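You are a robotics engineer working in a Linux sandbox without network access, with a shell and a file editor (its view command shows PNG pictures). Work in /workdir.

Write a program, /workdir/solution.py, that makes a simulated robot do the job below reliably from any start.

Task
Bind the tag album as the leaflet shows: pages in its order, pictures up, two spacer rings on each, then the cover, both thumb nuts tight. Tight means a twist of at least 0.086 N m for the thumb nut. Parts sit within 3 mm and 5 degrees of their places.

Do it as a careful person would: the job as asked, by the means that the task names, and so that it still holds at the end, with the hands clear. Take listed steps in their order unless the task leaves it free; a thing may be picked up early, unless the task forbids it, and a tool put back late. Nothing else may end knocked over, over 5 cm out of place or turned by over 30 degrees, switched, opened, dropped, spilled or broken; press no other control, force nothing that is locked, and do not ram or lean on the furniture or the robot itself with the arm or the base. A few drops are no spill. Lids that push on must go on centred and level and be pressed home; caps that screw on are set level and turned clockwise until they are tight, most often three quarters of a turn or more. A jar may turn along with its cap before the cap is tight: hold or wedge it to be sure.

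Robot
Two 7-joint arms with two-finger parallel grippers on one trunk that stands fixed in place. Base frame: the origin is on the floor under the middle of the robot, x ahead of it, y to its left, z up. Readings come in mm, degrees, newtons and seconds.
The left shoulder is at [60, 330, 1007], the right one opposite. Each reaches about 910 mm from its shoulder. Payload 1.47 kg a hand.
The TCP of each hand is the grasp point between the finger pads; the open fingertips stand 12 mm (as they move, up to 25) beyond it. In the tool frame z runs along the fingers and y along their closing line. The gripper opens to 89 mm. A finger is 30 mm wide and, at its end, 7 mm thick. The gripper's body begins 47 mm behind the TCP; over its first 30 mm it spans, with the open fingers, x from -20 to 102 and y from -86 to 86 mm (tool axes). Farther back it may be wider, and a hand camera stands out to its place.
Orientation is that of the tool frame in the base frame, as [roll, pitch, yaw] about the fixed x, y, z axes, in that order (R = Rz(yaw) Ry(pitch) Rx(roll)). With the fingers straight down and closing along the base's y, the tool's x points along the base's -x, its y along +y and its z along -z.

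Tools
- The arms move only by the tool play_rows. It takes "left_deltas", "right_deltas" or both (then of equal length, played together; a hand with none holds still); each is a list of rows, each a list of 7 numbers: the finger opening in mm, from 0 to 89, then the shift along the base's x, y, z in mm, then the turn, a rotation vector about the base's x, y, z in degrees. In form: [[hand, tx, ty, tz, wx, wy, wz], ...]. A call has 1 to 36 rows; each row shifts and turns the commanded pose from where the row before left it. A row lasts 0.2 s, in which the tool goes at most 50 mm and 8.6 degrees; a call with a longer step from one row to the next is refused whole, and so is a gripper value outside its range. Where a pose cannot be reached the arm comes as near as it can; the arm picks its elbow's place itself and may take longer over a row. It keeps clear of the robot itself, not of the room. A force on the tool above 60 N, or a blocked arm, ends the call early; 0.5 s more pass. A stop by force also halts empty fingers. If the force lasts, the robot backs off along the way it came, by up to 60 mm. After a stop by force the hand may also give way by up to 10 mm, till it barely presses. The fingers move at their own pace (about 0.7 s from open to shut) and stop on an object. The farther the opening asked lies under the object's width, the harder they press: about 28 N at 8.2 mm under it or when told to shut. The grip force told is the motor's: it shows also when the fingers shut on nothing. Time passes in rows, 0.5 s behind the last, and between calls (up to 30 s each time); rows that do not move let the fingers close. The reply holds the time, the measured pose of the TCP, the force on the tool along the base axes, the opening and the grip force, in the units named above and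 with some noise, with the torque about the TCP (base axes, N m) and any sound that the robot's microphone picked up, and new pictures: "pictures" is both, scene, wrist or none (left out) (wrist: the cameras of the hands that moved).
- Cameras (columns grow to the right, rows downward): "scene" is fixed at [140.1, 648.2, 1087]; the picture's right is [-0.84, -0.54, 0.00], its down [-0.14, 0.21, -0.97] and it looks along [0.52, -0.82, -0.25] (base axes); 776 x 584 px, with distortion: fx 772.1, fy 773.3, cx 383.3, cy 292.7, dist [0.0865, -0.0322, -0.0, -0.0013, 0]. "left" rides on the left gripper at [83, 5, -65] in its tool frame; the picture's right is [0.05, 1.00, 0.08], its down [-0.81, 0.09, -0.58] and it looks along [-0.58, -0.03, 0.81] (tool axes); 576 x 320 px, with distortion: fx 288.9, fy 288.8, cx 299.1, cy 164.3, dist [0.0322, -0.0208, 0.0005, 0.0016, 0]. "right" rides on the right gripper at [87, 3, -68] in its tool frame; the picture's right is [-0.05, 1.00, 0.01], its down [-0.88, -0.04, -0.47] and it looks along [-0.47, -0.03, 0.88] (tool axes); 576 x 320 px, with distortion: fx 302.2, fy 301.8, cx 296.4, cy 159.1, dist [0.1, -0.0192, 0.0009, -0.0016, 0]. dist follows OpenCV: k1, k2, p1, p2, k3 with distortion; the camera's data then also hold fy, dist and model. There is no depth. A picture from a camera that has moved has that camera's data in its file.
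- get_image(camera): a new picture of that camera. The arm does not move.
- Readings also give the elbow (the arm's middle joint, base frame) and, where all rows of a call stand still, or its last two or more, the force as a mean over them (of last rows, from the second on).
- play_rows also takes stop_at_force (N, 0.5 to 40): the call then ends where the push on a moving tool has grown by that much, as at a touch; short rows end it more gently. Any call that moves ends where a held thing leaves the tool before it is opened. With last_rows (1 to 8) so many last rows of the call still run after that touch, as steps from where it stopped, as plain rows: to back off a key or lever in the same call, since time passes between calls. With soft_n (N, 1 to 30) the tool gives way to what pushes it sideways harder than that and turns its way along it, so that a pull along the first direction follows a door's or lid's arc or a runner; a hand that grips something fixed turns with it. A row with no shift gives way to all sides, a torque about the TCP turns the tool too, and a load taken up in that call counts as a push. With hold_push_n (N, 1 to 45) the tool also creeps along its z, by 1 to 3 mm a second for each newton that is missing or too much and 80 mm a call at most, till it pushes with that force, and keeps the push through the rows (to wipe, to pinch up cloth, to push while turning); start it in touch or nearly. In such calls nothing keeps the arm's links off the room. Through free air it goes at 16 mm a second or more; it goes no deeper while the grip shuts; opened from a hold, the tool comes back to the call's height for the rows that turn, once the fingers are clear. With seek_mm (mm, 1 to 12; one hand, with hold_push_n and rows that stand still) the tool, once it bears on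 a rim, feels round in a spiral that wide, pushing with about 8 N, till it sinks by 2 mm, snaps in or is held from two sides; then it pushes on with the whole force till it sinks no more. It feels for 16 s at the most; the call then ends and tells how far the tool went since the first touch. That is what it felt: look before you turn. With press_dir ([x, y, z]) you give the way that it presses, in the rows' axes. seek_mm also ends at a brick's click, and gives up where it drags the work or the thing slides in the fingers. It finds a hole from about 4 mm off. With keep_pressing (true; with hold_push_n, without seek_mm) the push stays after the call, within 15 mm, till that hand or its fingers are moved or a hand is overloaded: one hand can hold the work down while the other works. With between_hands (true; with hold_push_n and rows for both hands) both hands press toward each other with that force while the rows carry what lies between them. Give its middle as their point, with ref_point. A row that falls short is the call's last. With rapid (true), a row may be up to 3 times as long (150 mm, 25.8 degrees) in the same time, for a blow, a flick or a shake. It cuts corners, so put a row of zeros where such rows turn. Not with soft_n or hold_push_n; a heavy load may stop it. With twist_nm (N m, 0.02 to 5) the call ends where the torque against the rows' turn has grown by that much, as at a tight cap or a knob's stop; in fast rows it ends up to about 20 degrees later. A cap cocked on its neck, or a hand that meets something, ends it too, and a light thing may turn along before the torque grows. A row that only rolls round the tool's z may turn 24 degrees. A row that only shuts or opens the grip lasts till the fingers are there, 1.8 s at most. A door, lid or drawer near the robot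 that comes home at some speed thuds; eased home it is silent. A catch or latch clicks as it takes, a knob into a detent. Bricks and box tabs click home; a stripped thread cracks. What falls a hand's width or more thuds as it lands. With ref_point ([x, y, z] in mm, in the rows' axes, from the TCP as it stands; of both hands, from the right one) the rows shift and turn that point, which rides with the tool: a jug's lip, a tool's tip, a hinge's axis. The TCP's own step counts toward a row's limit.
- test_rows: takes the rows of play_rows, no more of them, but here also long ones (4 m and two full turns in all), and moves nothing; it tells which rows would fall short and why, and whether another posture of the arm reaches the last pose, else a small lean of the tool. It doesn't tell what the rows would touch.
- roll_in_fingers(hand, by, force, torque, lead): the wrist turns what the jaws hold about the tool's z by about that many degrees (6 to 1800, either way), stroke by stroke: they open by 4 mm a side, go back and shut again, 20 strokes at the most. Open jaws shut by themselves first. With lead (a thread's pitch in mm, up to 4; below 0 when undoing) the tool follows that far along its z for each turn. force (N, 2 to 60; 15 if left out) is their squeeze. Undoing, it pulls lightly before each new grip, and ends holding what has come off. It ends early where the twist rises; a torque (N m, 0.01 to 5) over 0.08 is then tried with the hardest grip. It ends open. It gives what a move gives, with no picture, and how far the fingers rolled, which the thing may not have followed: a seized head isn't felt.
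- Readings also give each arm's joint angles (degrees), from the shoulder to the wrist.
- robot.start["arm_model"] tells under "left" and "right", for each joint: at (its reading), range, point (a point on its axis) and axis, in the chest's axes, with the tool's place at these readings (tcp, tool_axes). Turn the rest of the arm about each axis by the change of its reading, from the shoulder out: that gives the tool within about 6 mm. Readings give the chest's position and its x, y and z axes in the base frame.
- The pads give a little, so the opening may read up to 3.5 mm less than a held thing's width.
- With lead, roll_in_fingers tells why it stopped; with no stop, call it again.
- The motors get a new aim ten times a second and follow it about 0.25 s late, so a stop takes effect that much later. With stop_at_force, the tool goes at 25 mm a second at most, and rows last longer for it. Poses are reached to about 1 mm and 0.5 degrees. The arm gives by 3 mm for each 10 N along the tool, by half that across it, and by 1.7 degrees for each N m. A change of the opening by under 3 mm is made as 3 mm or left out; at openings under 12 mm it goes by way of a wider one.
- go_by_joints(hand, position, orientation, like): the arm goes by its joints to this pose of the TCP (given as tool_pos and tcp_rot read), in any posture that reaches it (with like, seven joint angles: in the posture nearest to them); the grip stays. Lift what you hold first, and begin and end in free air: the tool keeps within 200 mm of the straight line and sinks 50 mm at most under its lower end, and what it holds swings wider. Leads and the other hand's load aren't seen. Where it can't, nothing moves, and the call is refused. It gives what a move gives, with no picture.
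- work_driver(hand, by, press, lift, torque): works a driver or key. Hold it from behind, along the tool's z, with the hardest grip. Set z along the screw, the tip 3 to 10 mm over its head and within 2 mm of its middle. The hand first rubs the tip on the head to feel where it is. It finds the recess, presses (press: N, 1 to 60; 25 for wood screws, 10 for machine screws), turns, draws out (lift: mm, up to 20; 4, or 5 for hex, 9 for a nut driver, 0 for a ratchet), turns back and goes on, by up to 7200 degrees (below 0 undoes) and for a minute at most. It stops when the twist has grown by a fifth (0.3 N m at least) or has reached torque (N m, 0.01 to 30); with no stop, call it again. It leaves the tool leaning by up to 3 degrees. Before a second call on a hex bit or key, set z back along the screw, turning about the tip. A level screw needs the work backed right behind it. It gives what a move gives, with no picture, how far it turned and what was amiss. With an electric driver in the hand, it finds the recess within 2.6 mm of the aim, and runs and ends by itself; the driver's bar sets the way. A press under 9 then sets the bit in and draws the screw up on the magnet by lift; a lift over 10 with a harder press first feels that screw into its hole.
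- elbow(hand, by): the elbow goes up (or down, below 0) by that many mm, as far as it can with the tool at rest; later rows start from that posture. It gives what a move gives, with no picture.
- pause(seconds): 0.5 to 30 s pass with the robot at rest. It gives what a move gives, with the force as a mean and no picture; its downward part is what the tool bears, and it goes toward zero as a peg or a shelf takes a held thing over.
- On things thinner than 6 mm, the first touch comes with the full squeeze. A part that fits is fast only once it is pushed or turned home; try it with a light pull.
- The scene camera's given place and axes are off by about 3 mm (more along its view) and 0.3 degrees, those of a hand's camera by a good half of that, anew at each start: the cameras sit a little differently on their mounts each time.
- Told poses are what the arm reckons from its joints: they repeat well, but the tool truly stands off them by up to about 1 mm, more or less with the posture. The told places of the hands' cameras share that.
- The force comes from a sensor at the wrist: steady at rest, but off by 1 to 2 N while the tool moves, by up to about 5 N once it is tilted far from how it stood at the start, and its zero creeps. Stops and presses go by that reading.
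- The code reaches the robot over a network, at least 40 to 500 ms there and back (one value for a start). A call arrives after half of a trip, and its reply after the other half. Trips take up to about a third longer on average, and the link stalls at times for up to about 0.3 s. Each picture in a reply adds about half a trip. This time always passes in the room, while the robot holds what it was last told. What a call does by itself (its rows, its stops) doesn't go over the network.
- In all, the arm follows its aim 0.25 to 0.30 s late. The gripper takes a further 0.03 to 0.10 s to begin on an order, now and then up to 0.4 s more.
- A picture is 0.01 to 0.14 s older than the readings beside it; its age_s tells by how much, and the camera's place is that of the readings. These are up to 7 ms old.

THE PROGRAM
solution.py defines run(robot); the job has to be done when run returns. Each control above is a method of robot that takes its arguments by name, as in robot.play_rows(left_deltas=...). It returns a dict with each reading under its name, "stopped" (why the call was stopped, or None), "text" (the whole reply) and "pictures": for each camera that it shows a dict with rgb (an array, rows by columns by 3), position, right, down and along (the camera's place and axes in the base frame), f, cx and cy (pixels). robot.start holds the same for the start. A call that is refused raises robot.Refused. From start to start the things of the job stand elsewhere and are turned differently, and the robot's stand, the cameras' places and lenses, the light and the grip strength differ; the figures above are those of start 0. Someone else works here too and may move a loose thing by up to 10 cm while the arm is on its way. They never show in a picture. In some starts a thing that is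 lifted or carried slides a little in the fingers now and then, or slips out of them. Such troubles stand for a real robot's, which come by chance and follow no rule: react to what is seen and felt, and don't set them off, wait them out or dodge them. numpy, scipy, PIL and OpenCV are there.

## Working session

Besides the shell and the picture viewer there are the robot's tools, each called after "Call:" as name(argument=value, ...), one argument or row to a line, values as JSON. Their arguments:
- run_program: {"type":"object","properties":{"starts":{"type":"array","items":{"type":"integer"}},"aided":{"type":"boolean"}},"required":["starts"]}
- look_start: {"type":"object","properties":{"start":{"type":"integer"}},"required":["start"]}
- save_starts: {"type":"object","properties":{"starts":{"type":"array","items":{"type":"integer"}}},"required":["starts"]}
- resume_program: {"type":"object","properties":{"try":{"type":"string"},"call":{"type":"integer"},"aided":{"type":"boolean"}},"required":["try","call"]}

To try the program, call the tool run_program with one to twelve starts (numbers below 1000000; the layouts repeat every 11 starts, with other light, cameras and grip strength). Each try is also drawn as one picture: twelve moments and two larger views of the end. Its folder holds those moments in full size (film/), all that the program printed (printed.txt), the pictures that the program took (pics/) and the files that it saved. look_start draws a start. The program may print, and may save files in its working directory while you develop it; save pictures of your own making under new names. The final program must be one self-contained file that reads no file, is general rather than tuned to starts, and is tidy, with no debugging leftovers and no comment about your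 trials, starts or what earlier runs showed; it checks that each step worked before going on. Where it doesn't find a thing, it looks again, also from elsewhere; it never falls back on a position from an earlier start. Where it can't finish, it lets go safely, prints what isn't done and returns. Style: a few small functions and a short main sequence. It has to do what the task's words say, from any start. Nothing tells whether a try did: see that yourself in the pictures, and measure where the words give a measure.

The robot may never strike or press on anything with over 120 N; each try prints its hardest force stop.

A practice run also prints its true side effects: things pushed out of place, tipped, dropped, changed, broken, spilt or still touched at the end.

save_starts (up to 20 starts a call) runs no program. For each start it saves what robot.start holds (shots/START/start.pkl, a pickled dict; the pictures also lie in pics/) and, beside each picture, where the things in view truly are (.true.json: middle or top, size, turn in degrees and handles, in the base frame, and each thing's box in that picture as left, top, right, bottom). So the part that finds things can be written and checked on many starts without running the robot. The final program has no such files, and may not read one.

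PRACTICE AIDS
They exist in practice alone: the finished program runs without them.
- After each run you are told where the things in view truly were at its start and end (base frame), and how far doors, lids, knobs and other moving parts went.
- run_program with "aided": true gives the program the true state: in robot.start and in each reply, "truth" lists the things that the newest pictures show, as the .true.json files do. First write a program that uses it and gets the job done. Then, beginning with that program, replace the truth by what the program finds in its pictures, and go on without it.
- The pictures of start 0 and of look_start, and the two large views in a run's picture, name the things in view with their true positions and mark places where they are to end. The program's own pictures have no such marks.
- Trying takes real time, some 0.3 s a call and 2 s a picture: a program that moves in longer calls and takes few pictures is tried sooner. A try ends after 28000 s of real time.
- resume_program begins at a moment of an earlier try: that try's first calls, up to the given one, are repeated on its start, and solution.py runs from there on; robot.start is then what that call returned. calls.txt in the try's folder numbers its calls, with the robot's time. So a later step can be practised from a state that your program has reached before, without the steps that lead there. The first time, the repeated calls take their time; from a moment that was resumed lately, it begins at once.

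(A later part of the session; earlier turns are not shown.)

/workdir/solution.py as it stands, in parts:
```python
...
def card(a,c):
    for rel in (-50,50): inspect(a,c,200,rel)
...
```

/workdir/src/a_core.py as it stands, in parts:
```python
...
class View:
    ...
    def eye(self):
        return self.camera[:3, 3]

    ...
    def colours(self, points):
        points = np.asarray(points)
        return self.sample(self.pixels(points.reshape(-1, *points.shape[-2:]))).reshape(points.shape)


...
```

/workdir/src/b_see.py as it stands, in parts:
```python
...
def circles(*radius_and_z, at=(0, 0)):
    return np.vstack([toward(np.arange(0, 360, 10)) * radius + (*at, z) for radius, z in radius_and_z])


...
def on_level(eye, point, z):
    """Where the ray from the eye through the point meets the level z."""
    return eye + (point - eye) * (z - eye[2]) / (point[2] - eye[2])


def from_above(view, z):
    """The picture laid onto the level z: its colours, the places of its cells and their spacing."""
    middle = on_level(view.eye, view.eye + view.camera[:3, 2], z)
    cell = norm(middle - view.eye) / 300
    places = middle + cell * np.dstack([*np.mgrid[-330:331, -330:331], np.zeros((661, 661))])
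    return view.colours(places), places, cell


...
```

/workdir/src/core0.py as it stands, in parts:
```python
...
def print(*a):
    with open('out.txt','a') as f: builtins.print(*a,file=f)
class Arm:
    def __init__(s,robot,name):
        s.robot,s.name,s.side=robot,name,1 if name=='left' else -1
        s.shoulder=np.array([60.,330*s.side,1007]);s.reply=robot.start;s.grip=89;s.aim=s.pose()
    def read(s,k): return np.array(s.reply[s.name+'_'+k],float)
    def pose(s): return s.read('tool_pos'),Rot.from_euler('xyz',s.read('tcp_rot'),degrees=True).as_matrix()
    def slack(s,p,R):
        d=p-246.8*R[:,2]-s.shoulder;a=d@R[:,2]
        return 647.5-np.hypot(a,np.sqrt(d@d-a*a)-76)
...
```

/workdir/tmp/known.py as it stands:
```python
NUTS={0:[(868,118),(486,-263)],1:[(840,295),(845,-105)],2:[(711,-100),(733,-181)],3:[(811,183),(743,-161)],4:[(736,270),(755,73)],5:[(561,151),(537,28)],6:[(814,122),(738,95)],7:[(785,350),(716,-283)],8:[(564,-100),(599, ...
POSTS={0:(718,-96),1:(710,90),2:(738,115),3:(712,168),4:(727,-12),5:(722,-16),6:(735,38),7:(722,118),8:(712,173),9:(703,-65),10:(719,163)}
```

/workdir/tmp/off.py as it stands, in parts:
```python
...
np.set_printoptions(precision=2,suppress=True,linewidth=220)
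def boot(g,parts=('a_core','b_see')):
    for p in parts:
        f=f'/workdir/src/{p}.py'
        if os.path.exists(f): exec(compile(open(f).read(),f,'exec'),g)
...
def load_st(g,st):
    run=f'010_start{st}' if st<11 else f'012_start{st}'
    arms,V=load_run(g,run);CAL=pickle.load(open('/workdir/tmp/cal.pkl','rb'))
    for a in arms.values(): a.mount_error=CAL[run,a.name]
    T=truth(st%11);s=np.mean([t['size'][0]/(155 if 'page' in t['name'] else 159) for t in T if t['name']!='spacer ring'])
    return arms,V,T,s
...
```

```bash
cd /workdir && cat > tmp/t13.py <<'E'
import sys;sys.path.insert(0,'tmp')
from off import *
import warnings;warnings.simplefilter('ignore')
import known
boot(globals())
def round_spots(view, z, radius):
    image, places, cell = from_above(view, z)
    slope = np.gradient(image, axis=0) + 1j * np.gradient(image, axis=1)
    grain = np.nan_to_num((slope ** 2).mean(2) / (image.mean(2) + 15) ** 2)
    grain = grain / (abs(grain) + 0.03 ** 2)
    around = (np.arange(-20, 21)[:, None] + 1j * np.arange(-20, 21)) * cell
    rim = np.exp(-((abs(around) - radius) / 1.2) ** 2 + 2j * np.angle(around))
    score = sum(cv2.filter2D(np.float32(f(grain)), -1, f(rim)) for f in (np.real, np.imag)) / abs(rim).sum()
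    pk=(score > 0.25) & (score == ndimage.maximum_filter(score, 13))
    return places[pk],score[pk]
R={'ring':[],'nut':[],'other':[]};miss=0
for st in range(22):
    arms,V,T,s=load_st(globals(),st);z=np.mean([t['foot_top_z'][0] for t in T if 'page' in t['name']])
    G=[('ring',np.array(t['centre'])+(0,0,2.5)) for t in T if t['name']=='spacer ring']+[('nut',np.array([*c,z])) for c in known.NUTS[st%11]]
    for v in V:
        if 'survey' not in v.tag: continue
        P,S=round_spots(v,z+3,8.4*s);used=set()
        white=np.nanpercentile(v.image[::4,::4],75,axis=(0,1))
        def feat(i):
            c=np.nanmedian(v.colours(P[i]+circles((4.5,0),(6,0))),0)/white
            return S[i],c[0],c[1]/c[0],c[2]/c[0]
        for k,c in G:
            if not np.isfinite(v.colours(c+circles((14,0)))).all(): continue
            d=norm(P-on_level(v.eye,c,z+3),axis=1);ang=np.degrees(np.arctan2(norm((c-v.eye)[:2]),v.eye[2]-z))
            if len(d) and d.min()<(4 if k=='ring' else 16):
                i=np.argmax(S*(d<(4 if k=='ring' else 16)));used.add(i);R[k].append((*feat(i),ang))
            else: R[k].append((0,np.nan,np.nan,np.nan,ang))
        R['other']+=[(*feat(i),0) for i in range(len(P)) if i not in used and min(norm(P[i]-c) for k,c in G)>18]
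for k in R:
    A=np.array(R[k]);A=A[A[:,-1]<32];print(k,len(A));print(np.nanpercentile(A,[0,2,10,50,90,98,100],axis=0).T)
A=np.array(R['other']);print(((A[:,0]>.35)).sum(),((A[:,0]>.35)&(A[:,2]>.5)&(A[:,2]<1)&(A[:,3]<.6)).sum())
E
time python3 tmp/t13.py
```

```text
ring 640
[[ 0.79  0.84  0.88  0.93  0.95  0.96  0.97]
 [ 0.3   0.54  0.84  1.04  1.24  1.48  1.87]
 [ 0.77  0.8   0.83  0.89  0.96  0.98  1.01]
 [ 0.51  0.57  0.64  0.74  0.81  0.88  1.  ]
 [ 0.28  3.36  7.34 20.8  29.72 31.56 31.96]]
nut 111
[[ 0.    0.1   0.57  0.7   0.82  0.88  0.9 ]
 [ 0.27  0.39  0.53  0.76  1.08  1.22  1.33]
 [ 0.66  0.67  0.74  0.81  0.89  0.96  1.08]
 [ 0.01  0.1   0.22  0.38  0.49  0.57  1.2 ]
 [ 1.21  4.12  7.72 20.3  30.49 31.61 31.62]]
other 15852
[[0.25 0.25 0.26 0.31 0.4  0.48 0.82]
 [0.02 0.1  0.23 0.65 1.07 1.25 2.79]
 [0.22 0.42 0.74 0.98 1.28 1.57 2.12]
 [0.01 0.29 0.56 0.95 1.32 2.49 3.87]
 [0.   0.   0.   0.   0.   0.   0.  ]]
4098 459
real	0m37.992s
user	0m38.431s
sys	0m0.412s
```

```bash
cd /workdir && cp src/a_core.py src/old_a_core.py && cp src/b_see.py src/old_b_see.py && cat > src/a_core.py <<'E'
"""Binds the tag album: five pages with two spacer rings on each, the front cover and two thumb nuts."""
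from functools import cached_property
from itertools import product

import cv2
import numpy as np
from numpy.linalg import inv, norm
from scipy import ndimage
from scipy.spatial.transform import Rotation

UP = np.array([0.0, 0.0, 1.0])


class Trouble(Exception):
    """A step did not work out."""


# ---------------------------------------------------------------- geometry (mm, degrees, 4 x 4 poses)

def wrap(angle):
    return (angle + 180) % 360 - 180


def azimuth(v):
    return np.degrees(np.arctan2(v[1], v[0]))


def toward(angle):
    a = np.radians(angle)
    return np.stack([np.cos(a), np.sin(a), 0 * a], -1)


def pose(at=(0, 0, 0), turn=(0, 0, 0)):
    T = np.eye(4)
    T[:3, :3] = cv2.Rodrigues(np.radians(np.asarray(turn, float)))[0]
    T[:3, 3] = at
    return T


def turn_of(T):
    return Rotation.from_matrix(T[:3, :3]).as_rotvec(degrees=True)


def carry(T, points):
    return np.asarray(points, float) @ T[:3, :3].T + T[:3, 3]


def raised(T, by):
    return pose(UP * by) @ T


def attitude(heading, pitch=0, roll=0):
    """Fingers down with the camera on the side of the heading; pitch lifts the camera."""
    return pose(turn=UP * heading) @ pose(turn=(roll, 0, 0)) @ pose(turn=(0, -pitch, 0)) @ np.diag([1.0, -1, -1, 1])


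def lean_and_heading(T):
    axis = np.cross(-UP, T[:3, 2])
    lean = axis / max(norm(axis), 1e-9) * np.degrees(np.arctan2(norm(axis), -T[2, 2]))
    return lean, azimuth((pose(turn=-lean) @ T)[:3, 0])


def on_level(eye, point, z):
    """Where the ray from the eye through the point meets the level z."""
    return eye + (point - eye) * (z - eye[2]) / (point[2] - eye[2])


def grid(xs, ys, zs):
    return np.array(list(product(xs, ys, zs)), float)


def oblong(start, end, width, *zs):
    return grid((start, end), (-width / 2, width / 2), zs)


def circles(*radius_and_z):
    return np.vstack([toward(np.arange(0, 360, 10)) * radius + UP * z for radius, z in radius_and_z])


# ---------------------------------------------------------------- the kit
# A shape is a list of convex bodies, the whole part first. Each comes with 1 if it looks lighter than what
# surrounds it, -1 if darker and 0 if either. A card's x points to its holes. The figures hold for a kit of
# size 1; the size of the kit at hand is measured.

LEAFLET = ["blue page", "orange page", "purple page", "yellow page", "red page"]
HOLES = grid([62.7], (-17.8, 17.8), [0])
COVER, SHEET, PAGE, NUT, POST = 5, 1.5, 6.7, 13.4, 52
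SHAPES = {
    "back cover": [(oblong(-79.2, 79.2, 55.3, 0, COVER), 0), (oblong(-70.8, 48.3, 46.2, COVER), 1)],
    "front cover": [(oblong(-79.2, 79.2, 55.3, 0, COVER), 0), (oblong(-57.2, 17.8, 34, COVER), 1)],
    **dict.fromkeys(LEAFLET, [(oblong(-77.4, 77.4, 53.6, 0, SHEET), 0), (oblong(-65.1, 32.35, 39.7, PAGE), 1)]),
    "ring": [(circles((8.1, 0), (8.1, 5.1)), 0), (circles((8.1, 5.1)), 0), (circles((2.9, 5.1)), -1)],
    "nut": [(circles((8.15, -NUT / 2), (8.15, 5.2), (7.4, NUT / 2)), 0)],
}
# A card's colour against the white of its panel, and how light the picture in that panel is.
TINTS = {"blue page": (0.49, 0.73, 1, 0.65), "orange page": (1, 0.59, 0.34, 0.32), "red page": (1, 0.42, 0.34, 0.8),
         "purple page": (0.85, 0.65, 1, 0.46), "yellow page": (1, 0.84, 0.36, 0.61), "cover": (0.77, 1, 0.95, 1.08)}


class Part:
    def __init__(self, name, place, size):
        self.name, self.pose, self.size = name, place, size
        self.shape = [(body * size, polarity) for body, polarity in SHAPES[name]]
        self.body = np.vstack([body for body, _ in self.shape])
        self.width = np.ptp(self.body[:, 1])
        self.round = name in ("ring", "nut")

    @property
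    def at(self):
        return self.pose[:3, 3]


# ---------------------------------------------------------------- cameras and arms

def tip_length(opening):
    """How far the fingertips stand beyond the TCP."""
    return np.interp(opening, [0, 16, 30, 42, 54, 62, 70, 89], [24.8, 25.3, 25, 24.1, 22.5, 20.9, 18.7, 12.5])


class View:
    """A picture from a hand's camera, with the means to look up points of the room in it."""

    def __init__(self, arm, picture):
        self.arm, self.picture, self.tool, self.opening = arm, picture, arm.tool, arm.width
        self.told = pose(picture["position"])
        self.told[:3, :3] = np.column_stack([picture[k] for k in ("right", "down", "along")])
        self.white = np.percentile(picture["rgb"][::4, ::4], 75, axis=(0, 1)) + 1

    @property
    def camera(self):
        return self.told @ self.arm.mount_error

    @property
    def eye(self):
        return self.camera[:3, 3]

    @cached_property
    def image(self):
        self.image = cv2.GaussianBlur(np.float32(self.picture["rgb"]), (0, 0), 0.6)
        half, tip = self.opening / 2, tip_length(self.opening)
        finger = np.r_[grid((-16, 17), (half, half + 9), [tip + 1]), grid((-16, 17), (half, half + 24), [-25])]
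        for side in (1, -1):
            self.hide(carry(self.tool, finger * (1, side, 1)))
        return self.image

    def hide(self, points):
        cv2.fillConvexPoly(self.image, cv2.convexHull(np.int32(self.pixels(points).round())), (np.nan,) * 3)

    def pixels(self, points):
        p = carry(inv(self.camera), points)
        x, y = np.moveaxis(np.clip(p[..., :2] / np.maximum(p[..., 2:], 1), -4, 4), -1, 0)
        lens, r = self.picture, np.minimum(x * x + y * y, 2.2)
        k1, k2, p1, p2, k3 = lens.get("dist", np.zeros(5))
        gain = np.polyval([k3, k2, k1, 1], r)
        u = x * gain + 2 * p1 * x * y + p2 * (r + 2 * x * x)
        v = y * gain + 2 * p2 * x * y + p1 * (r + 2 * y * y)
        return np.stack([u * lens["f"] + lens["cx"], v * lens.get("fy", lens["f"]) + lens["cy"]], -1)

    def sample(self, pixels):
        """Colours at a grid of pixels; NaN outside the picture and where it is hidden."""
        return cv2.remap(self.image, np.float32(pixels), None, cv2.INTER_LINEAR, borderValue=(np.nan,) * 3)

    def colours(self, points):
        return self.sample(self.pixels(points.reshape(-1, *points.shape[-2:]))).reshape(points.shape)

    def tint(self, points):
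        return np.median(self.colours(points), axis=0) / self.white + 0.01

    def shows(self, points):
        return np.isfinite(self.colours(points)).all()
E
python3 - <<'E'
s=open('/workdir/src/old_a_core.py').read()
open('/workdir/src/a2_arm.py','w').write('\n\n'+s[s.index('class Arm:'):])
s=open('/workdir/tmp/off.py').read().replace("('a_core','b_see')","('a_core','a2_arm','b_see','c_plan','d_act')")
open('/workdir/tmp/off.py','w').write(s)
E
cat > src/b_see.py <<'E'


# ---------------------------------------------------------------- fitting shapes to pictures

def outline(view, T, body):
    """Points along the outline that a convex body has in the view, their pixels and outward normals."""
    p = carry(inv(view.camera) @ T, body)
    loop = cv2.convexHull(np.float32(p[:, :2] / np.maximum(p[:, 2:], 1)), returnPoints=False).ravel()
    corners = body[np.r_[loop, loop[0]]]
    run = np.r_[0, np.cumsum(norm(np.diff(view.pixels(carry(T, corners)), axis=0), axis=1))]
    marks = np.linspace(0, run[-1], int(np.clip(run[-1] / 2, 8, 300)))
    points = np.stack([np.interp(marks, run, c) for c in corners.T], -1)
    normals = np.diff(view.pixels(carry(T, points)), axis=0)[:, ::-1] * (1, -1)
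    points = (points[1:] + points[:-1]) / 2
    return points, view.pixels(carry(T, points)), normals / (norm(normals, axis=1, keepdims=True) + 1e-9)


def edges(view, pixels, normals, polarity, reach):
    """The nearest clear edge along each normal, and its contrast from 0 to 1 (NaN where out of sight)."""
    steps = np.arange(-reach - 1, reach + 1.1, 0.5)
    profile = view.sample(pixels[:, None] + normals[:, None] * steps[:, None])
    change = (profile[:, :-2] - profile[:, 2:]) / (profile.mean((1, 2), keepdims=True) + 15)
    strength = polarity * change.mean(2) if polarity else norm(change, axis=2) / 1.7
    before, here, after, steps = strength[:, :-2], strength[:, 1:-1], strength[:, 2:], steps[2:-2]
    peaks = (here * (here > before) * (here >= after)).clip(0)
    best = np.arange(len(here)), np.argmax(peaks / (1 + (steps / reach) ** 2), axis=1)
    nudge = (after - before)[best] / np.maximum(2 * here - before - after, 1e-6)[best] / 4
    offset = steps[best[1]] + np.nan_to_num(nudge).clip(-0.25, 0.25)
    return pixels + normals * offset[:, None], np.minimum(peaks[best] / 0.08, 1)


def fit(views, shape, start, give, reaches=(6, 3, 2, 1.5)):
    """Moves a shape from the start until its outlines lie on the edges in the views.

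    give tells how far it may be off: in x, y and z, about these axes, and in scale.
    Returns its pose, the share of its outlines that is matched, and its scale.
    """
    give, x = np.pad(np.array(give, float), (0, 7 - len(give))), np.zeros(7)

    def placed(x):
        return start @ pose(give[:3] * x[:3], give[3:6] * x[3:6]), 1 + give[6] * x[6]

    def misses(x):
        T, scale = placed(x)
        return np.concatenate([((view.pixels(carry(T, points * scale)) - found) * normals).sum(1)
                               for view, points, normals, found, _ in matches])

    for reach in reaches:
        (T, scale), matches = placed(x), []
        for view, (body, polarity) in product(views, shape):
            points, pixels, normals = outline(view, T, body * scale)
            matches.append((view, points / scale, normals, *edges(view, pixels, normals, polarity, reach)))
        contrast, miss, step = np.concatenate([m[4] for m in matches]), misses(x), np.zeros(7)
        slopes = np.stack([(misses(x + d) - miss) * 100 if d @ give else 0 * miss for d in np.eye(7) / 100], -1)
        for tolerance in reach * np.array([2, 1, 0.5, 0.3, 0.3]):
            weighted = slopes.T * np.nan_to_num(contrast) ** 2 / (1 + ((miss + slopes @ step) / tolerance) ** 2)
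            step = -np.linalg.solve(weighted @ slopes + 4 * np.eye(7), weighted @ miss + 4 * x)
        x = x + step
    matched = np.nansum(np.minimum(2 * contrast, 1) * (abs(miss + slopes @ step) < 0.8))
    T, scale = placed(x)
    return T, matched / max(np.isfinite(contrast).sum(), 0.3 * len(contrast)), scale


def calibrate(views):
    """Finds how a camera truly sits on its hand from where its views show the open fingertips."""
    first = views[0]
    blend = View(first.arm, first.picture)
    blend.image = cv2.GaussianBlur(np.float32(np.mean([view.picture["rgb"] for view in views], 0)), (0, 0), 0.6)
    tip = np.vstack([grid((-x, x), first.opening / 2 + np.array([0.6, 7.4]), [z])
                     for x, z in ((15.5, 0), (15.5, 9.3), (14.8, 11), (13, 11.8))])
    fingers = [(tip, -1), (tip * (1, -1, 1), -1)]
    seen, matched, _ = fit([blend], fingers, first.tool, (4, 4, 4), (20, 12, 6, 3, 2, 1.5))
    if matched < 0.4:
        raise Trouble(f"the {first.arm.name} camera does not show its fingers")
    first.arm.mount_error = inv(first.told) @ first.tool @ inv(seen) @ first.camera


# ---------------------------------------------------------------- finding the parts

def from_above(view, z):
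    """The picture laid onto the level z: its colours, the places of its cells and their spacing."""
    middle = on_level(view.eye, view.eye + view.camera[:3, 2], z)
    cell = norm(middle - view.eye) / 300
    places = middle + cell * np.dstack([*np.mgrid[-300:301, -300:301], np.zeros((601, 601))])
    return view.colours(places), places, cell


def white_panels(view):
    """Light oblongs in the view, each as pose, length and width on a level 300 mm below the camera."""
    image, places, cell = from_above(view, view.eye[2] - 300)
    white = np.nan_to_num((image / view.white).min(2), nan=9)
    for level in np.geomspace(0.2, 1.2, 14):
        for contour in cv2.findContours(np.uint8(white > level), cv2.RETR_LIST, cv2.CHAIN_APPROX_SIMPLE)[0]:
            area = -cv2.contourArea(contour, True) * cell ** 2
            if 1600 < area < 9000:
                centre, (a, b), angle = cv2.minAreaRect(np.float32(places[contour[:, 0, 1], contour[:, 0, 0], :2]))
                if area > 0.93 * a * b and 2 < max(a, b) / min(a, b) < 2.75:
                    yield pose((*centre, places[0, 0, 2]), UP * (angle + 90 * (b > a))), max(a, b), min(a, b)


def card_sightings(view):
    """Each card in the view: its name, the way from the camera to it if it were of size 1, and its heading."""
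    for panel, length, width in white_panels(view):
        def tint(xs, ys=(-0.2, 0, 0.2)):
            return view.tint(carry(panel, grid(xs, ys, [0]) * (length, width, 0)))

        along = np.linspace(-0.4, 0.4, 15)
        white, margin = tint(along, (-0.465, 0.465)), tint((-0.55, -0.54, 0.54, 0.55))
        ahead, behind = (tint(end * np.array([0.7, 0.73, 0.82, 0.85]) ** 1) for end in (1, -1))
        looks = np.r_[margin / white / (margin / white).max(), tint(along)[1] / white[1]]
        name = min(TINTS, key=lambda name: norm(looks - TINTS[name]))
        if not norm(looks - TINTS[name]) < 0.5:
            continue
        if name == "cover":
            name = "back cover" if length > 2.37 * width else "front cover"
        (card, _), (inset, _) = SHAPES[name]
        middle, span = inset.mean(0), np.ptp(inset[:, 0])
        hole_end = (card[:, 0].max() - middle[0] - np.array([4, 6, 8])) / span
        ahead, behind = (norm(np.log(tint(end * hole_end) / margin)) for end in (1, -1))
        if abs(ahead - behind) > 0.2:
            panel = panel @ pose(turn=UP * 180 * (behind < ahead))
            yield name, (panel[:3, 3] - view.eye) * span / length - panel[:3, :3] @ middle, azimuth(panel[:3, 0])


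def find_cards(views):
    """The cards that the views show, by name; all have the size at which the views agree on their places."""
    seen, sizes, fitted = {}, [], {}
    for view in views:
        for name, way, heading in card_sightings(view):
            seen.setdefault(name, {})[view] = way, heading
    for sightings in seen.values():
        for (a, (way_a, _)), (b, (way_b, _)) in product(sightings.items(), repeat=2):
            if norm(a.eye - b.eye) > 50:
                sizes.append(norm(a.eye - b.eye) / norm(way_a - way_b))
    if not sizes:
        raise Trouble("no cards are in sight")
    size = np.median(sizes)
    for name, sightings in seen.items():
        guesses = [Part(name, pose(view.eye + size * way, UP * heading), size)
                   for view, (way, heading) in sightings.items()]
        fitted[name] = max((fit(list(sightings), guess.shape, guess.pose, (5, 5, 5, 2, 2, 3, 0.02))
                            for guess in guesses), key=lambda result: result[1])
    size *= np.median([scale for _, _, scale in fitted.values()])
    return {name: Part(name, T, size) for name, (T, matched, _) in fitted.items() if matched > 0.3}


def round_spots(view, z, radius):
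    """Places on the level z round which the view shows a circle of about that radius."""
    image, places, cell = from_above(view, z)
    slope = np.gradient(image, axis=0) + 1j * np.gradient(image, axis=1)
    grain = np.nan_to_num((slope ** 2).mean(2) * (image.mean(2) + 15) ** -2)
    grain /= abs(grain) + 0.03 ** 2
    around = (np.arange(-20, 21)[:, None] + 1j * np.arange(-20, 21)) * cell
    rim = np.exp(-((abs(around) - radius) / 1.2) ** 2 + 2j * np.angle(around))
    score = sum(cv2.filter2D(np.float32(f(grain)), -1, f(rim)) for f in (np.real, np.imag)) / abs(rim).sum()
    return places[(score > 0.42) & (score == ndimage.maximum_filter(score, 13))]


def nut_poses(middle):
    """A nut standing, and lying on its side in several directions; its y is level in each."""
    return [pose(middle)] + [pose(middle, UP * heading) @ pose(turn=(0, 90, 0)) for heading in range(0, 180, 30)]


def fit_round(views, part, starts):
    """Sets a ring or nut to the start that fits the views best; returns the share that is matched."""
    shape = part.shape[-2:]
    part.pose, matched, _ = max((fit(views, shape, start, (4, 4, 4, 20 * (abs(start[2, 2]) < 0.5)))
                                 for start in starts), key=lambda result: result[1])
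    return matched


def hole_end_down(views, nut):
    """Turns the nut's frame over if the views show its dark hole in the other end."""
    evidence = 0
    for view in views:
        facing = nut.pose[:3, 2] @ (view.eye - nut.at) / norm(view.eye - nut.at)
        middle, rim = (view.colours(carry(nut.pose, circles((radius, np.sign(facing) * NUT / 2)) * nut.size)).sum(1)
                       for radius in (1.3, 4.8))
        darkness = np.nan_to_num(0.9 - np.percentile(middle, 25) / (np.percentile(rim, 25) + 1))
        evidence += np.clip(darkness, -0.15, 0.3) * facing ** 3
    hole_end_down.e=evidence
    if evidence > 0:
        nut.pose = nut.pose @ pose(turn=(0, 180, 0))


def find_round_parts(views, table, size):
    """The rings and nuts that the views show, the clearest first."""
    found = []
    for view in views:
        for spot in round_spots(view, table + 15, 8.4 * size):
            red, green, blue = view.tint(spot + circles((4.5, 0), (6, 0)))
            if not (0.55 < green / red < 1.08 and blue / green < 1):
                continue
            guesses = [on_level(view.eye, spot, table + height) for height in (7, 17, 27)]
            if any(norm(part.at - guess) < 9 for (matched, part), guess in product(found, guesses) if matched > 0.7):
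                continue
            near = sorted((v for v in views if v.shows(spot + circles((10, 0)))), key=lambda v: norm(v.eye - spot))[:3]
            if len(near) < 2:
                continue
            ring, nut = Part("ring", None, size), Part("nut", None, size)
            for part, starts in ((ring, [pose(guess - 4 * UP) for guess in guesses]),
                                 (nut, [T for guess in guesses for T in nut_poses(guess)[::2]])):
                matched = fit_round(near, part, starts)
                red, green, blue = np.nanmedian([v.tint(part.at + circles((4, 5), (6, 5))) for v in near], axis=0)
                part.c=(red,green/red,blue/red)
                found.append((matched, part))
    return found
E
cat > tmp/t14.py <<'E'
import sys;sys.path.insert(0,'tmp')
from off import *
import warnings;warnings.simplefilter('ignore')
import known
boot(globals())
R={}
for st in range(22):
    arms,V,T,s=load_st(globals(),st);z=np.mean([t['foot_top_z'][0] for t in T if 'page' in t['name']])
    S=[v for v in V if 'survey' in v.tag];e=[]
    for a in arms.values():
        old=a.mount_error;a.mount_error=np.eye(4);calibrate([v for v in S if v.arm is a]);e.append(norm(carry(old-a.mount_error,(0,20,110))))
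    t0=time.time();C=find_cards(S);t1=time.time()
    err=[[*(C[t['name']].at[:2]-t['centre'][:2]),C[t['name']].at[2]-t['foot_top_z'][0],wrap(azimuth(C[t['name']].pose[:3,0])-t['yaw']-180),np.degrees(np.arccos(C[t['name']].pose[2,2]))] for t in T if t['name'] in C]
    size=list(C.values())[0].size
    F=find_round_parts(S,z-12.3,size)
    print(st,np.round(e,1),len(C),abs(np.array(err)).max(0),'size',round((size/s-1)*100,1),'back',C['back cover'].at.round(),round(azimuth(C['back cover'].pose[:3,0])),round(t1-t0,1),round(time.time()-t1,1),len(F))
    G=[('ring',np.array(t['centre'][:2]),5) for t in T if t['name']=='spacer ring']+[('nut',np.array(c),18) for c in known.NUTS[st%11]]
    for k,c,r in G:
        for n in('ring','nut'):
            b=max([(m,*p.c) for m,p in F if p.name==n and norm(p.at[:2]-c)<r],default=None)
            if b: R.setdefault(k+' as '+n,[]).append(b)
            elif k==n: print('  missed',k,c)
    for m,p in F:
        if all(norm(p.at[:2]-c)>18 for k,c,r in G): R.setdefault('other as '+p.name,[]).append((m,*p.c))
        if all(norm(p.at[:2]-c)>18 for k,c,r in G) and m>.62: print('   fp',p.name,round(m,2),p.at-UP*(z-12.3),np.array(p.c))
for k in R: print(k,len(R[k]),*np.nanpercentile(np.array(R[k]),[0,5,50,95,100],axis=0).T)
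E
time python3 tmp/t14.py 2>&1 | tail -70
```

```text
Traceback (most recent call last):
  File "/workdir/tmp/t14.py", line 16, in <module>
    print(st,np.round(e,1),len(C),abs(np.array(err)).max(0),'size',round((size/s-1)*100,1),'back',C['back cover'].at.round(),round(azimuth(C['back cover'].pose[:3,0])),round(t1-t0,1),round(time.time()-t1,1),len(F))
                                                                                                  ~^^^^^^^^^^^^^^
KeyError: 'back cover'
real	0m5.069s
user	0m5.138s
sys	0m0.204s
```

```bash
cd /workdir && cat > tmp/t15.py <<'E'
import sys;sys.path.insert(0,'tmp')
from off import *
import warnings;warnings.simplefilter('ignore')
boot(globals())
from collections import Counter
for st in (0,14):
    arms,V,T,s=load_st(globals(),st)
    S=[v for v in V if 'survey' in v.tag]
    print(Counter((n,v.id,round(h,-1)) for v in S for n,w,h in card_sightings(v) if 'cover' in n))
    print([(v.id,round(l),round(w)) for v in S for p,l,w in white_panels(v) if l>2.48*w][::3])
E
python3 tmp/t15.py | sed 's/np.float64//g'
```

```text
Counter({('front cover', 18, (90.0)): 8, ('back cover', 19, (80.0)): 1})
[(4, 98, 39)]
Counter({('front cover', 34, (90.0)): 8, ('front cover', 35, (90.0)): 7, ('back cover', 7, (100.0)): 6, ('back cover', 36, (100.0)): 6, ('back cover', 8, (100.0)): 4})
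[(7, 135, 54), (7, 133, 52), (8, 134, 53), (8, 132, 52), (36, 134, 52)]
```

```bash
cd /workdir && python3 - <<'E'
s=open('src/b_see.py').read()
s=s.replace("fit(list(sightings), guess.shape, guess.pose","fit(list(sightings), guess.shape[1:], guess.pose")
s=s.replace("        ahead, behind = (tint(end * np.array([0.7, 0.73, 0.82, 0.85]) ** 1) for end in (1, -1))\n","")
open('src/b_see.py','w').write(s)
s=open('tmp/t14.py').read()
s=s.replace("C['back cover'].at.round(),round(azimuth(C['back cover'].pose[:3,0]))","'back cover' in C and (C['back cover'].at.round(),round(azimuth(C['back cover'].pose[:3,0])))")
open('tmp/t14.py','w').write(s)
E
time python3 tmp/t14.py 2>&1 | sed 's/array//g' | tail -70
```

```text
   fp nut 0.64 [713.97 436.98  30.85] [0.35 0.87 0.76]
   fp nut 0.71 [745.11 374.43   7.37] [0.85 0.79 0.65]
4 [0.3 0.2] 7 [0.71 1.38 1.12 0.35 0.82] size 0.7 back (([733., -71., 746.]), 92) 0.9 5.5 72
   fp nut 0.64 [617.58 296.82   7.04] [1.1  0.89 0.61]
   fp nut 0.64 [617.57 296.95   7.25] [1.1  0.89 0.61]
5 [0.6 0.7] 7 [1.25 1.68 0.6  0.5  1.  ] size 0.6 back (([734., -89., 755.]), 92) 1.0 5.0 58
   fp nut 0.76 [581.13 214.94   8.08] [0.85 0.86 0.73]
   fp nut 0.64 [ 795.96 -365.13    7.74] [0.61 0.85 0.74]
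6 [0.4 0.4] 6 [1.02 0.74 0.97 0.43 0.6 ] size 0.1 back (([733., -19., 758.]), 89) 0.8 4.8 56
   fp nut 0.64 [761.27 186.12  10.55] [0.88 0.89 0.77]
   fp nut 0.7 [ 581.62 -333.79    7.01] [0.77 0.78 0.66]
7 [0.4 0.4] 5 [0.9  1.24 0.71 0.55 0.55] size -0.0 back (([722.,  83., 753.]), 89) 1.1 5.8 64
   fp nut 0.63 [611.18 426.9    6.88] [0.7  0.91 0.45]
8 [1.  0.3] 6 [1.97 1.93 0.76 0.67 0.64] size 0.3 back (([719., 101., 765.]), 96) 0.9 5.1 64
   fp nut 0.69 [748.65 356.68   8.3 ] [0.67 0.74 0.54]
   fp nut 0.71 [800.46 389.41   5.95] [0.67 0.84 0.49]
9 [0.8 1.1] 3 [2.33 1.7  3.21 0.61 0.66] size -0.7 back False 0.8 6.0 76
10 [0.3 0.7] 6 [  7.52  32.64   3.33 179.94   0.7 ] size 1.0 back (([728.,  86., 751.]), 96) 0.8 5.1 64
   fp nut 0.72 [765.47 407.16  23.8 ] [0.42 0.75 0.36]
   fp nut 0.62 [651.24 325.69  10.49] [0.51 0.85 0.64]
11 [1.6 0.3] 7 [1.01 1.39 1.69 0.47 0.9 ] size 0.7 back (([ 711., -159.,  755.]), 83) 1.4 7.1 84
   fp nut 0.69 [985.52 471.95   6.98] [0.21 0.66 0.61]
   fp nut 0.78 [631.57 177.19  17.87] [0.64 0.73 0.63]
12 [0.7 0.3] 7 [0.99 1.37 4.49 0.42 0.95] size 0.3 back (([720.,  28., 749.]), 91) 1.3 6.9 84
   fp nut 0.66 [788.27 357.08   7.91] [0.63 0.76 0.68]
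   fp nut 0.62 [699.09 371.87   9.88] [0.37 0.69 1.47]
   fp nut 0.64 [766.91 -62.27   7.05] [0.99 0.79 0.65]
   fp nut 0.64 [ 791.68 -231.88    8.74] [0.92 0.81 0.75]
13 [0.5 0.3] 7 [0.57 1.47 0.82 0.5  0.82] size 0.3 back (([738.,  44., 747.]), 87) 1.4 9.6 114
   fp nut 0.74 [636.7  356.46   6.63] [0.78 0.86 0.69]
   fp nut 0.66 [724.8   82.55  17.26] [0.92 1.   1.02]
   fp nut 0.63 [724.8   82.56  17.26] [0.92 1.   1.02]
   fp nut 0.64 [724.76  82.56  17.34] [0.92 1.   1.03]
   fp nut 0.66 [ 566.54 -237.73   27.62] [0.76 0.78 0.69]
14 [0.5 0.6] 7 [0.91 1.37 1.36 0.37 0.94] size 0.2 back (([736., 100., 761.]), 104) 1.2 11.4 150
   fp nut 0.76 [745.   373.84  10.13] [0.84 0.85 0.58]
   fp nut 0.63 [911.93 216.25  26.36] [0.74 0.92 0.86]
   fp nut 0.69 [717.56  19.28  16.  ] [0.84 0.8  0.73]
   fp nut 0.7 [717.55  19.33  15.87] [0.84 0.8  0.73]
   fp nut 0.73 [717.49  19.32  16.19] [0.84 0.8  0.73]
   fp nut 0.65 [ 754.32 -267.36   14.36] [0.54 0.96 0.93]
   fp nut 0.65 [ 677.74 -252.11    5.44] [1.03 0.9  0.68]
15 [1.  0.1] 6 [1.29 0.71 0.52 0.44 0.68] size 0.5 back (([733., -72., 744.]), 92) 1.3 8.3 108
   fp nut 0.67 [590.96 272.75  25.95] [0.68 0.72 0.69]
16 [0.6 0.7] 7 [1.3  0.97 0.66 0.53 0.83] size 0.6 back (([734., -87., 758.]), 92) 1.1 7.8 100
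17 [0.4 0.4] 7 [1.08 0.4  0.82 0.37 0.61] size 0.4 back (([733., -20., 758.]), 89) 1.3 8.6 106
18 [0.1 0.5] 6 [1.53 1.38 2.14 0.6  0.49] size 0.0 back (([722.,  82., 759.]), 89) 1.2 6.0 66
   fp nut 0.72 [ 586.69 -146.54   20.06] [0.88 0.74 0.7 ]
19 [0.2 0.6] 7 [0.58 0.59 2.17 0.89 1.27] size 0.3 back (([718., 103., 756.]), 96) 1.2 7.5 90
   fp nut 0.76 [798.44 393.    12.06] [1.01 0.81 0.57]
20 [0.4 0.6] 7 [1.77 0.6  2.29 0.32 1.12] size 0.4 back (([ 703., -139.,  759.]), 85) 1.4 9.4 120
   fp nut 0.67 [942.11 499.72  16.88] [0.14 0.76 0.64]
   fp nut 0.63 [831.59 126.48  11.22] [0.47 0.97 0.74]
   fp nut 0.67 [699.63  40.75   7.17] [0.72 0.69 0.38]
   fp nut 0.67 [637.84 144.99   8.29] [0.73 0.82 0.69]
   fp nut 0.65 [637.86 145.     8.13] [0.73 0.82 0.68]
   fp nut 0.69 [637.87 145.05   8.06] [0.72 0.82 0.69]
   fp nut 0.68 [637.91 144.79   8.29] [0.73 0.82 0.68]
21 [0.2 0.6] 7 [0.93 1.37 1.11 0.49 0.57] size 0.6 back (([728.,  87., 745.]), 96) 1.4 6.3 68
   fp nut 0.69 [653.47 322.2   13.43] [0.78 0.8  0.78]
   fp nut 0.67 [653.49 322.09  13.43] [0.77 0.8  0.78]
   fp nut 0.68 [653.45 322.17  13.41] [0.78 0.8  0.78]
   fp nut 0.66 [650.97 326.82   9.02] [0.77 0.8  0.78]
   fp nut 0.7 [653.55 321.9   13.13] [0.78 0.8  0.79]
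ring as ring 220 [0.57 0.75 0.94 0.99 1.  ] [0.59 0.84 1.05 1.28 1.33] [0.8  0.84 0.88 0.97 1.  ] [0.53 0.63 0.74 0.83 0.88]
ring as nut 220 [0.43 0.55 0.66 0.79 0.85] [0.41 0.8  1.03 1.28 1.34] [0.75 0.83 0.88 0.97 1.  ] [0.53 0.62 0.74 0.83 0.87]
nut as ring 43 [0.36 0.43 0.52 0.86 0.96] [0.37 0.43 0.73 1.1  1.2 ] [0.65 0.7  0.82 1.01 1.03] [0.05 0.21 0.41 0.6  0.95]
nut as nut 43 [0.57 0.61 0.77 0.92 0.93] [0.42 0.54 0.82 1.13 1.22] [0.68 0.72 0.82 0.97 1.  ] [0.05 0.13 0.4  0.58 0.64]
other as ring 400 [0.23 0.28 0.38 0.49 0.6 ] [0.11 0.34 0.75 1.12 1.31] [0.4  0.72 0.89 1.06 1.28] [0.28 0.55 0.75 1.05 1.63]
other as nut 401 [0.25 0.35 0.5  0.69 0.78] [0.11 0.34 0.77 1.13 1.31] [0.33 0.72 0.9  1.05 1.34] [0.27 0.54 0.76 1.04 1.47]
real	2m56.502s
user	2m53.387s
sys	0m3.347s
```

```bash
cd /workdir && python3 - <<'E'
s=open('src/b_see.py').read()
s=s.replace("ahead, behind = (norm(np.log(tint(end * hole_end) / margin)) for end in (1, -1))","ahead, behind = (np.nan_to_num(norm(np.log(tint(end * hole_end) / margin)), nan=0.5) for end in (1, -1))")
s=s.replace("return np.median(self.colours(points), axis=0) / self.white + 0.01","return np.median(self.colours(points), axis=0) / self.white + 0.05")
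a=s.index('def round_spots');b=s.index('def nut_poses');c=s.index('def find_round_parts')
s=s[:a]+'''def roundness(view, z, radius):
    """How clearly the view shows a circle of about that radius round each place on the level z."""
    image, places, cell = from_above(view, z)
    slope = np.gradient(image, axis=0) + 1j * np.gradient(image, axis=1)
    grain = np.nan_to_num((slope ** 2).mean(2) * (image.mean(2) + 15) ** -2)
    grain /= abs(grain) + 0.03 ** 2
    around = (np.arange(-20, 21)[:, None] + 1j * np.arange(-20, 21)) * cell
    rim = np.exp(-((abs(around) - radius) / 1.2) ** 2 + 2j * np.angle(around))
    return sum(cv2.filter2D(np.float32(f(grain)), -1, f(rim)) for f in (np.real, np.imag)) / abs(rim).sum(), places


def round_spots(views, table, size):
    """Places where the views agree on something round: how clearly, the place and its tint, the clearest first."""
    maps = {view: roundness(view, table + 15, 8.4 * size) for view in views}
    spots = np.array([on_level(view.eye, place, table + height) for view, (score, places) in maps.items()
                      for place in places[(score > 0.42) & (score == ndimage.maximum_filter(score, 13))]
                      for height in range(3, 66, 3)]).reshape(-1, 3)
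    weights, marks = [], []
    for view, (score, places) in maps.items():
        rays = spots - view.eye
        cells = (view.eye + rays * (table + 15 - view.eye[2]) / rays[:, 2:] - places[0, 0]) / np.ptp(places[:2, 0, 0])
        tints = np.median(view.colours(spots[:, None] + circles((4, 0), (6, 0))[::4]), axis=1) / view.white
        weights.append((rays[:, 2] / norm(rays, axis=1)) ** 12 * np.isfinite(tints[:, 0]))
        marks.append(np.c_[ndimage.map_coordinates(ndimage.maximum_filter(score, 3), cells.T[:2], order=1), tints])
    weights = np.array(weights)[..., None]
    marks = (weights * np.nan_to_num(marks)).sum(0) / (weights.sum(0) + 0.05)
    kept = []
    for i in np.argsort(-marks[:, 0]):
        if marks[i, 0] > 0.35 and all(norm((spots[i] - spot) * (1, 1, 0.25)) > 14 for _, spot, _ in kept):
            kept.append((marks[i, 0], spots[i], marks[i, 1:]))
    return kept


'''+s[b:c]
open('src/b_see.py','w').write(s)
E
cat > tmp/t14.py <<'E'
import sys;sys.path.insert(0,'tmp')
from off import *
import warnings;warnings.simplefilter('ignore')
import known
boot(globals())
R={};D={}
for st in range(22):
    arms,V,T,s=load_st(globals(),st);z=np.mean([t['foot_top_z'][0] for t in T if 'page' in t['name']])
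    S=[v for v in V if 'survey' in v.tag];e=[]
    t0=time.time();C=find_cards(S);t1=time.time()
    err=max(norm(C[t['name']].at[:2]-t['centre'][:2]) for t in T if t['name'] in C)
    F=round_spots(S,z-12.3,s)
    G=[('ring',np.array(t['centre'][:2]),5) for t in T if t['name']=='spacer ring']+[('nut',np.array(c),20) for c in known.NUTS[st%11]]
    D[st]=[(next((k for k,c,r in G if norm(p[:2]-c)<r),'other'),q,p[2]-z+12.3,t[0],t[1]/t[0],t[2]/t[0],*p[:2]) for q,p,t in F]
    g=lambda k:np.array([d[1:] for d in D[st] if d[0]==k])
    r=g('ring');b=np.median(r[:,4]);sc=lambda A:A[:,0]-np.maximum(A[:,4]/b,.6)+.6-2*np.maximum(abs(A[:,3]-.83)-.15,0)
    o=g('other');o=o[np.argmax(sc(o))]
    print(st,len(C),round(err,1),'rings',len(r),r[:,0].min().round(2),(r[:,4].min()/b).round(2),'nuts',*[np.r_[n[:2],n[4]/b] for n in g('nut')],'sc',sc(g('nut')),'other',sc(o[None]),o[[0,1,5,6]],g('other')[:,0].max().round(2),round(time.time()-t1,1))
E
time python3 tmp/t14.py 2>&1 | sed 's/array//g; s/  */ /g' | tail -70
```

```text
0 5 3.2 rings 10 0.87 0.95 nuts [0.72 9. 0.51] [ 0.66 63. 0.71] [0.53 6. 0.33] [ 0.37 39. 0.67] sc [0.72 0.55 0.53 0.3 ] other [0.42] [ 0.42 63. 859.6 139.83] 0.7 1.2
1 5 1.1 rings 10 0.89 0.94 nuts [ 0.74 12. 0.36] [ 0.71 12. 0.37] [ 0.7 63. 0.6] [ 0.57 63. 0.76] sc [0.74 0.71 0.7 0.42] other [0.13] [ 0.42 6. 796.15 -231.7 ] 0.52 1.2
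2 7 1.9 rings 10 0.88 0.95 nuts [ 0.69 27. 0.46] [ 0.59 12. 0.46] [ 0.46 63. 0.72] sc [0.69 0.59 0.34] other [0.39] [ 0.39 9. 886.84 446.5 ] 0.53 1.2
3 5 1.1 rings 10 0.79 0.96 nuts [ 0.74 12. 0.05] [ 0.58 63. 0.46] [ 0.58 18. 0.23] [ 0.41 60. 0.62] sc [0.74 0.58 0.58 0.39] other [0.33] [ 0.64 63. 620.41 122.72] 0.65 1.1
4 7 478.6 rings 10 0.87 0.98 nuts [ 0.76 24. 0.66] [ 0.67 12. 0.62] sc [0.7 0.66] other [0.22] [ 0.39 12. 618.3 297.35] 0.58 1.1
5 7 2.0 rings 10 0.89 0.96 nuts [0.71 3. 0.57] [0.68 6. 0.5 ] [ 0.53 63. 1.19] [ 0.46 63. 0.97] [ 0.39 63. 1.05] sc [ 0.71 0.68 -0.06 0.09 -0.06] other [0.26] [ 0.64 63. 613.45 -127.93] 0.68 1.1
6 7 0.9 rings 10 0.83 0.97 nuts [ 0.74 12. 0.38] [ 0.68 12. 0.43] [ 0.58 63. 0.78] [ 0.54 63. 0.67] sc [0.74 0.68 0.4 0.47] other [0.19] [ 0.38 18. 583.99 -324.87] 0.54 1.1
7 5 0.8 rings 10 0.86 0.95 nuts [ 0.75 12. 0.53] [ 0.61 54. 0.72] [ 0.59 12. 0.78] [ 0.56 63. 0.98] [ 0.38 60. 0.64] sc [0.75 0.5 0.41 0.18 0.33] other [0.32] [ 0.68 63. 596.9 117.69] 0.68 1.1
8 7 2.1 rings 10 0.85 0.92 nuts [ 0.63 12. 0.69] [0.61 3. 0.71] [ 0.55 63. 1.13] [ 0.54 63. 0.9 ] sc [0.54 0.49 0.02 0.25] other [0.45] [ 0.53 6. 800.78 389.39] 0.61 1.1
9 5 2.2 rings 10 0.85 0.95 nuts [0.7 6. 0.44] [ 0.65 24. 0.34] [ 0.36 36. 1.03] sc [ 0.7 0.65 -0.07] other [0.23] [ 0.61 63. 603.12 -144.81] 0.64 1.1
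10 7 33.6 rings 10 0.84 0.98 nuts [ 0.7 12. 0.44] [ 0.7 15. 0.17] [ 0.46 54. 0.86] [ 0.44 54. 0.91] sc [0.7 0.7 0.19 0.13] other [0.38] [ 0.38 63. 752.69 405.88] 0.55 1.1
11 7 591.7 rings 10 0.9 0.94 nuts [ 0.65 12. 0.59] [ 0.6 63. 0.94] [0.57 3. 0.72] [ 0.49 33. 0.98] sc [0.65 0.26 0.45 0.11] other [0.37] [ 0.77 63. 549.25 -111.68] 0.8 1.7
12 7 1.3 rings 10 0.85 0.94 nuts [ 0.73 12. 0.51] [0.67 9. 0.61] [ 0.6 63. 0.82] sc [0.73 0.66 0.38] other [0.53] [ 0.64 51. 968.93 61.05] 0.7 1.7
13 7 1.6 rings 10 0.88 0.95 nuts [ 0.7 30. 0.62] [ 0.69 15. 1. ] [ 0.38 63. 0.96] sc [0.68 0.29 0.02] other [0.55] [ 0.63 63. 949.97 32.3 ] 0.63 1.8
14 7 1.3 rings 10 0.89 0.9 nuts [ 0.74 12. 0.34] [ 0.68 27. 0.37] [ 0.38 63. 0.9 ] sc [0.74 0.68 0.08] other [0.07] [ 0.47 12. 744.53 374.3 ] 0.56 1.7
15 7 516.6 rings 10 0.86 0.98 nuts [ 0.82 24. 0.38] [ 0.79 12. 0.38] [ 0.44 63. 0.81] [ 0.4 63. 1.26] [ 0.37 63. 0.82] sc [ 0.82 0.79 0.24 -0.28 0.15] other [0.41] [ 0.51 57. 944.78 20.14] 0.51 1.8
16 7 0.9 rings 10 0.83 0.96 nuts [0.69 6. 0.54] [0.67 9. 0.51] [ 0.53 63. 0.88] [ 0.47 54. 0.87] sc [0.69 0.67 0.24 0.2 ] other [0.49] [ 0.58 57. 952.77 -112.07] 0.58 1.7
17 7 0.9 rings 10 0.88 0.95 nuts [0.79 9. 0.28] [0.75 6. 0.27] [ 0.52 63. 1.14] [ 0.51 63. 1.14] [ 0.39 12. 1.11] [ 0.36 54. 1.06] sc [ 0.79 0.75 -0.02 -0.03 -0.11 -0.1 ] other [0.13] [ 0.47 54. 968.5 -1.22] 0.59 1.7
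18 7 1.8 rings 10 0.85 0.94 nuts [ 0.73 15. 0.47] [ 0.63 15. 0.66] [ 0.47 63. 0.89] sc [0.73 0.57 0.18] other [0.44] [ 0.54 60. 939.94 65.27] 0.75 1.7
19 7 1.4 rings 10 0.86 0.94 nuts [ 0.82 15. 0.87] [ 0.78 63. 0.79] [0.67 9. 0.81] [ 0.47 63. 0.91] sc [0.56 0.59 0.46 0.16] other [0.42] [ 0.42 60. 910.64 204.81] 0.79 1.6
20 7 0.9 rings 10 0.87 0.95 nuts [ 0.59 24. 0.59] [0.58 3. 0.63] [ 0.56 48. 0.75] sc [0.59 0.55 0.41] other [0.27] [ 0.4 21. 751.71 98. ] 0.69 1.7
21 7 0.5 rings 10 0.87 0.91 nuts [0.72 6. 0.75] [0.71 6. 0.55] [ 0.57 63. 0.97] [ 0.51 63. 0.96] [ 0.38 36. 1.26] sc [ 0.56 0.71 0.2 0.15 -0.28] other [0.3] [ 0.53 60. 955.48 194.25] 0.53 1.7
real	1m2.126s
user	0m58.557s
sys	0m5.220s
```

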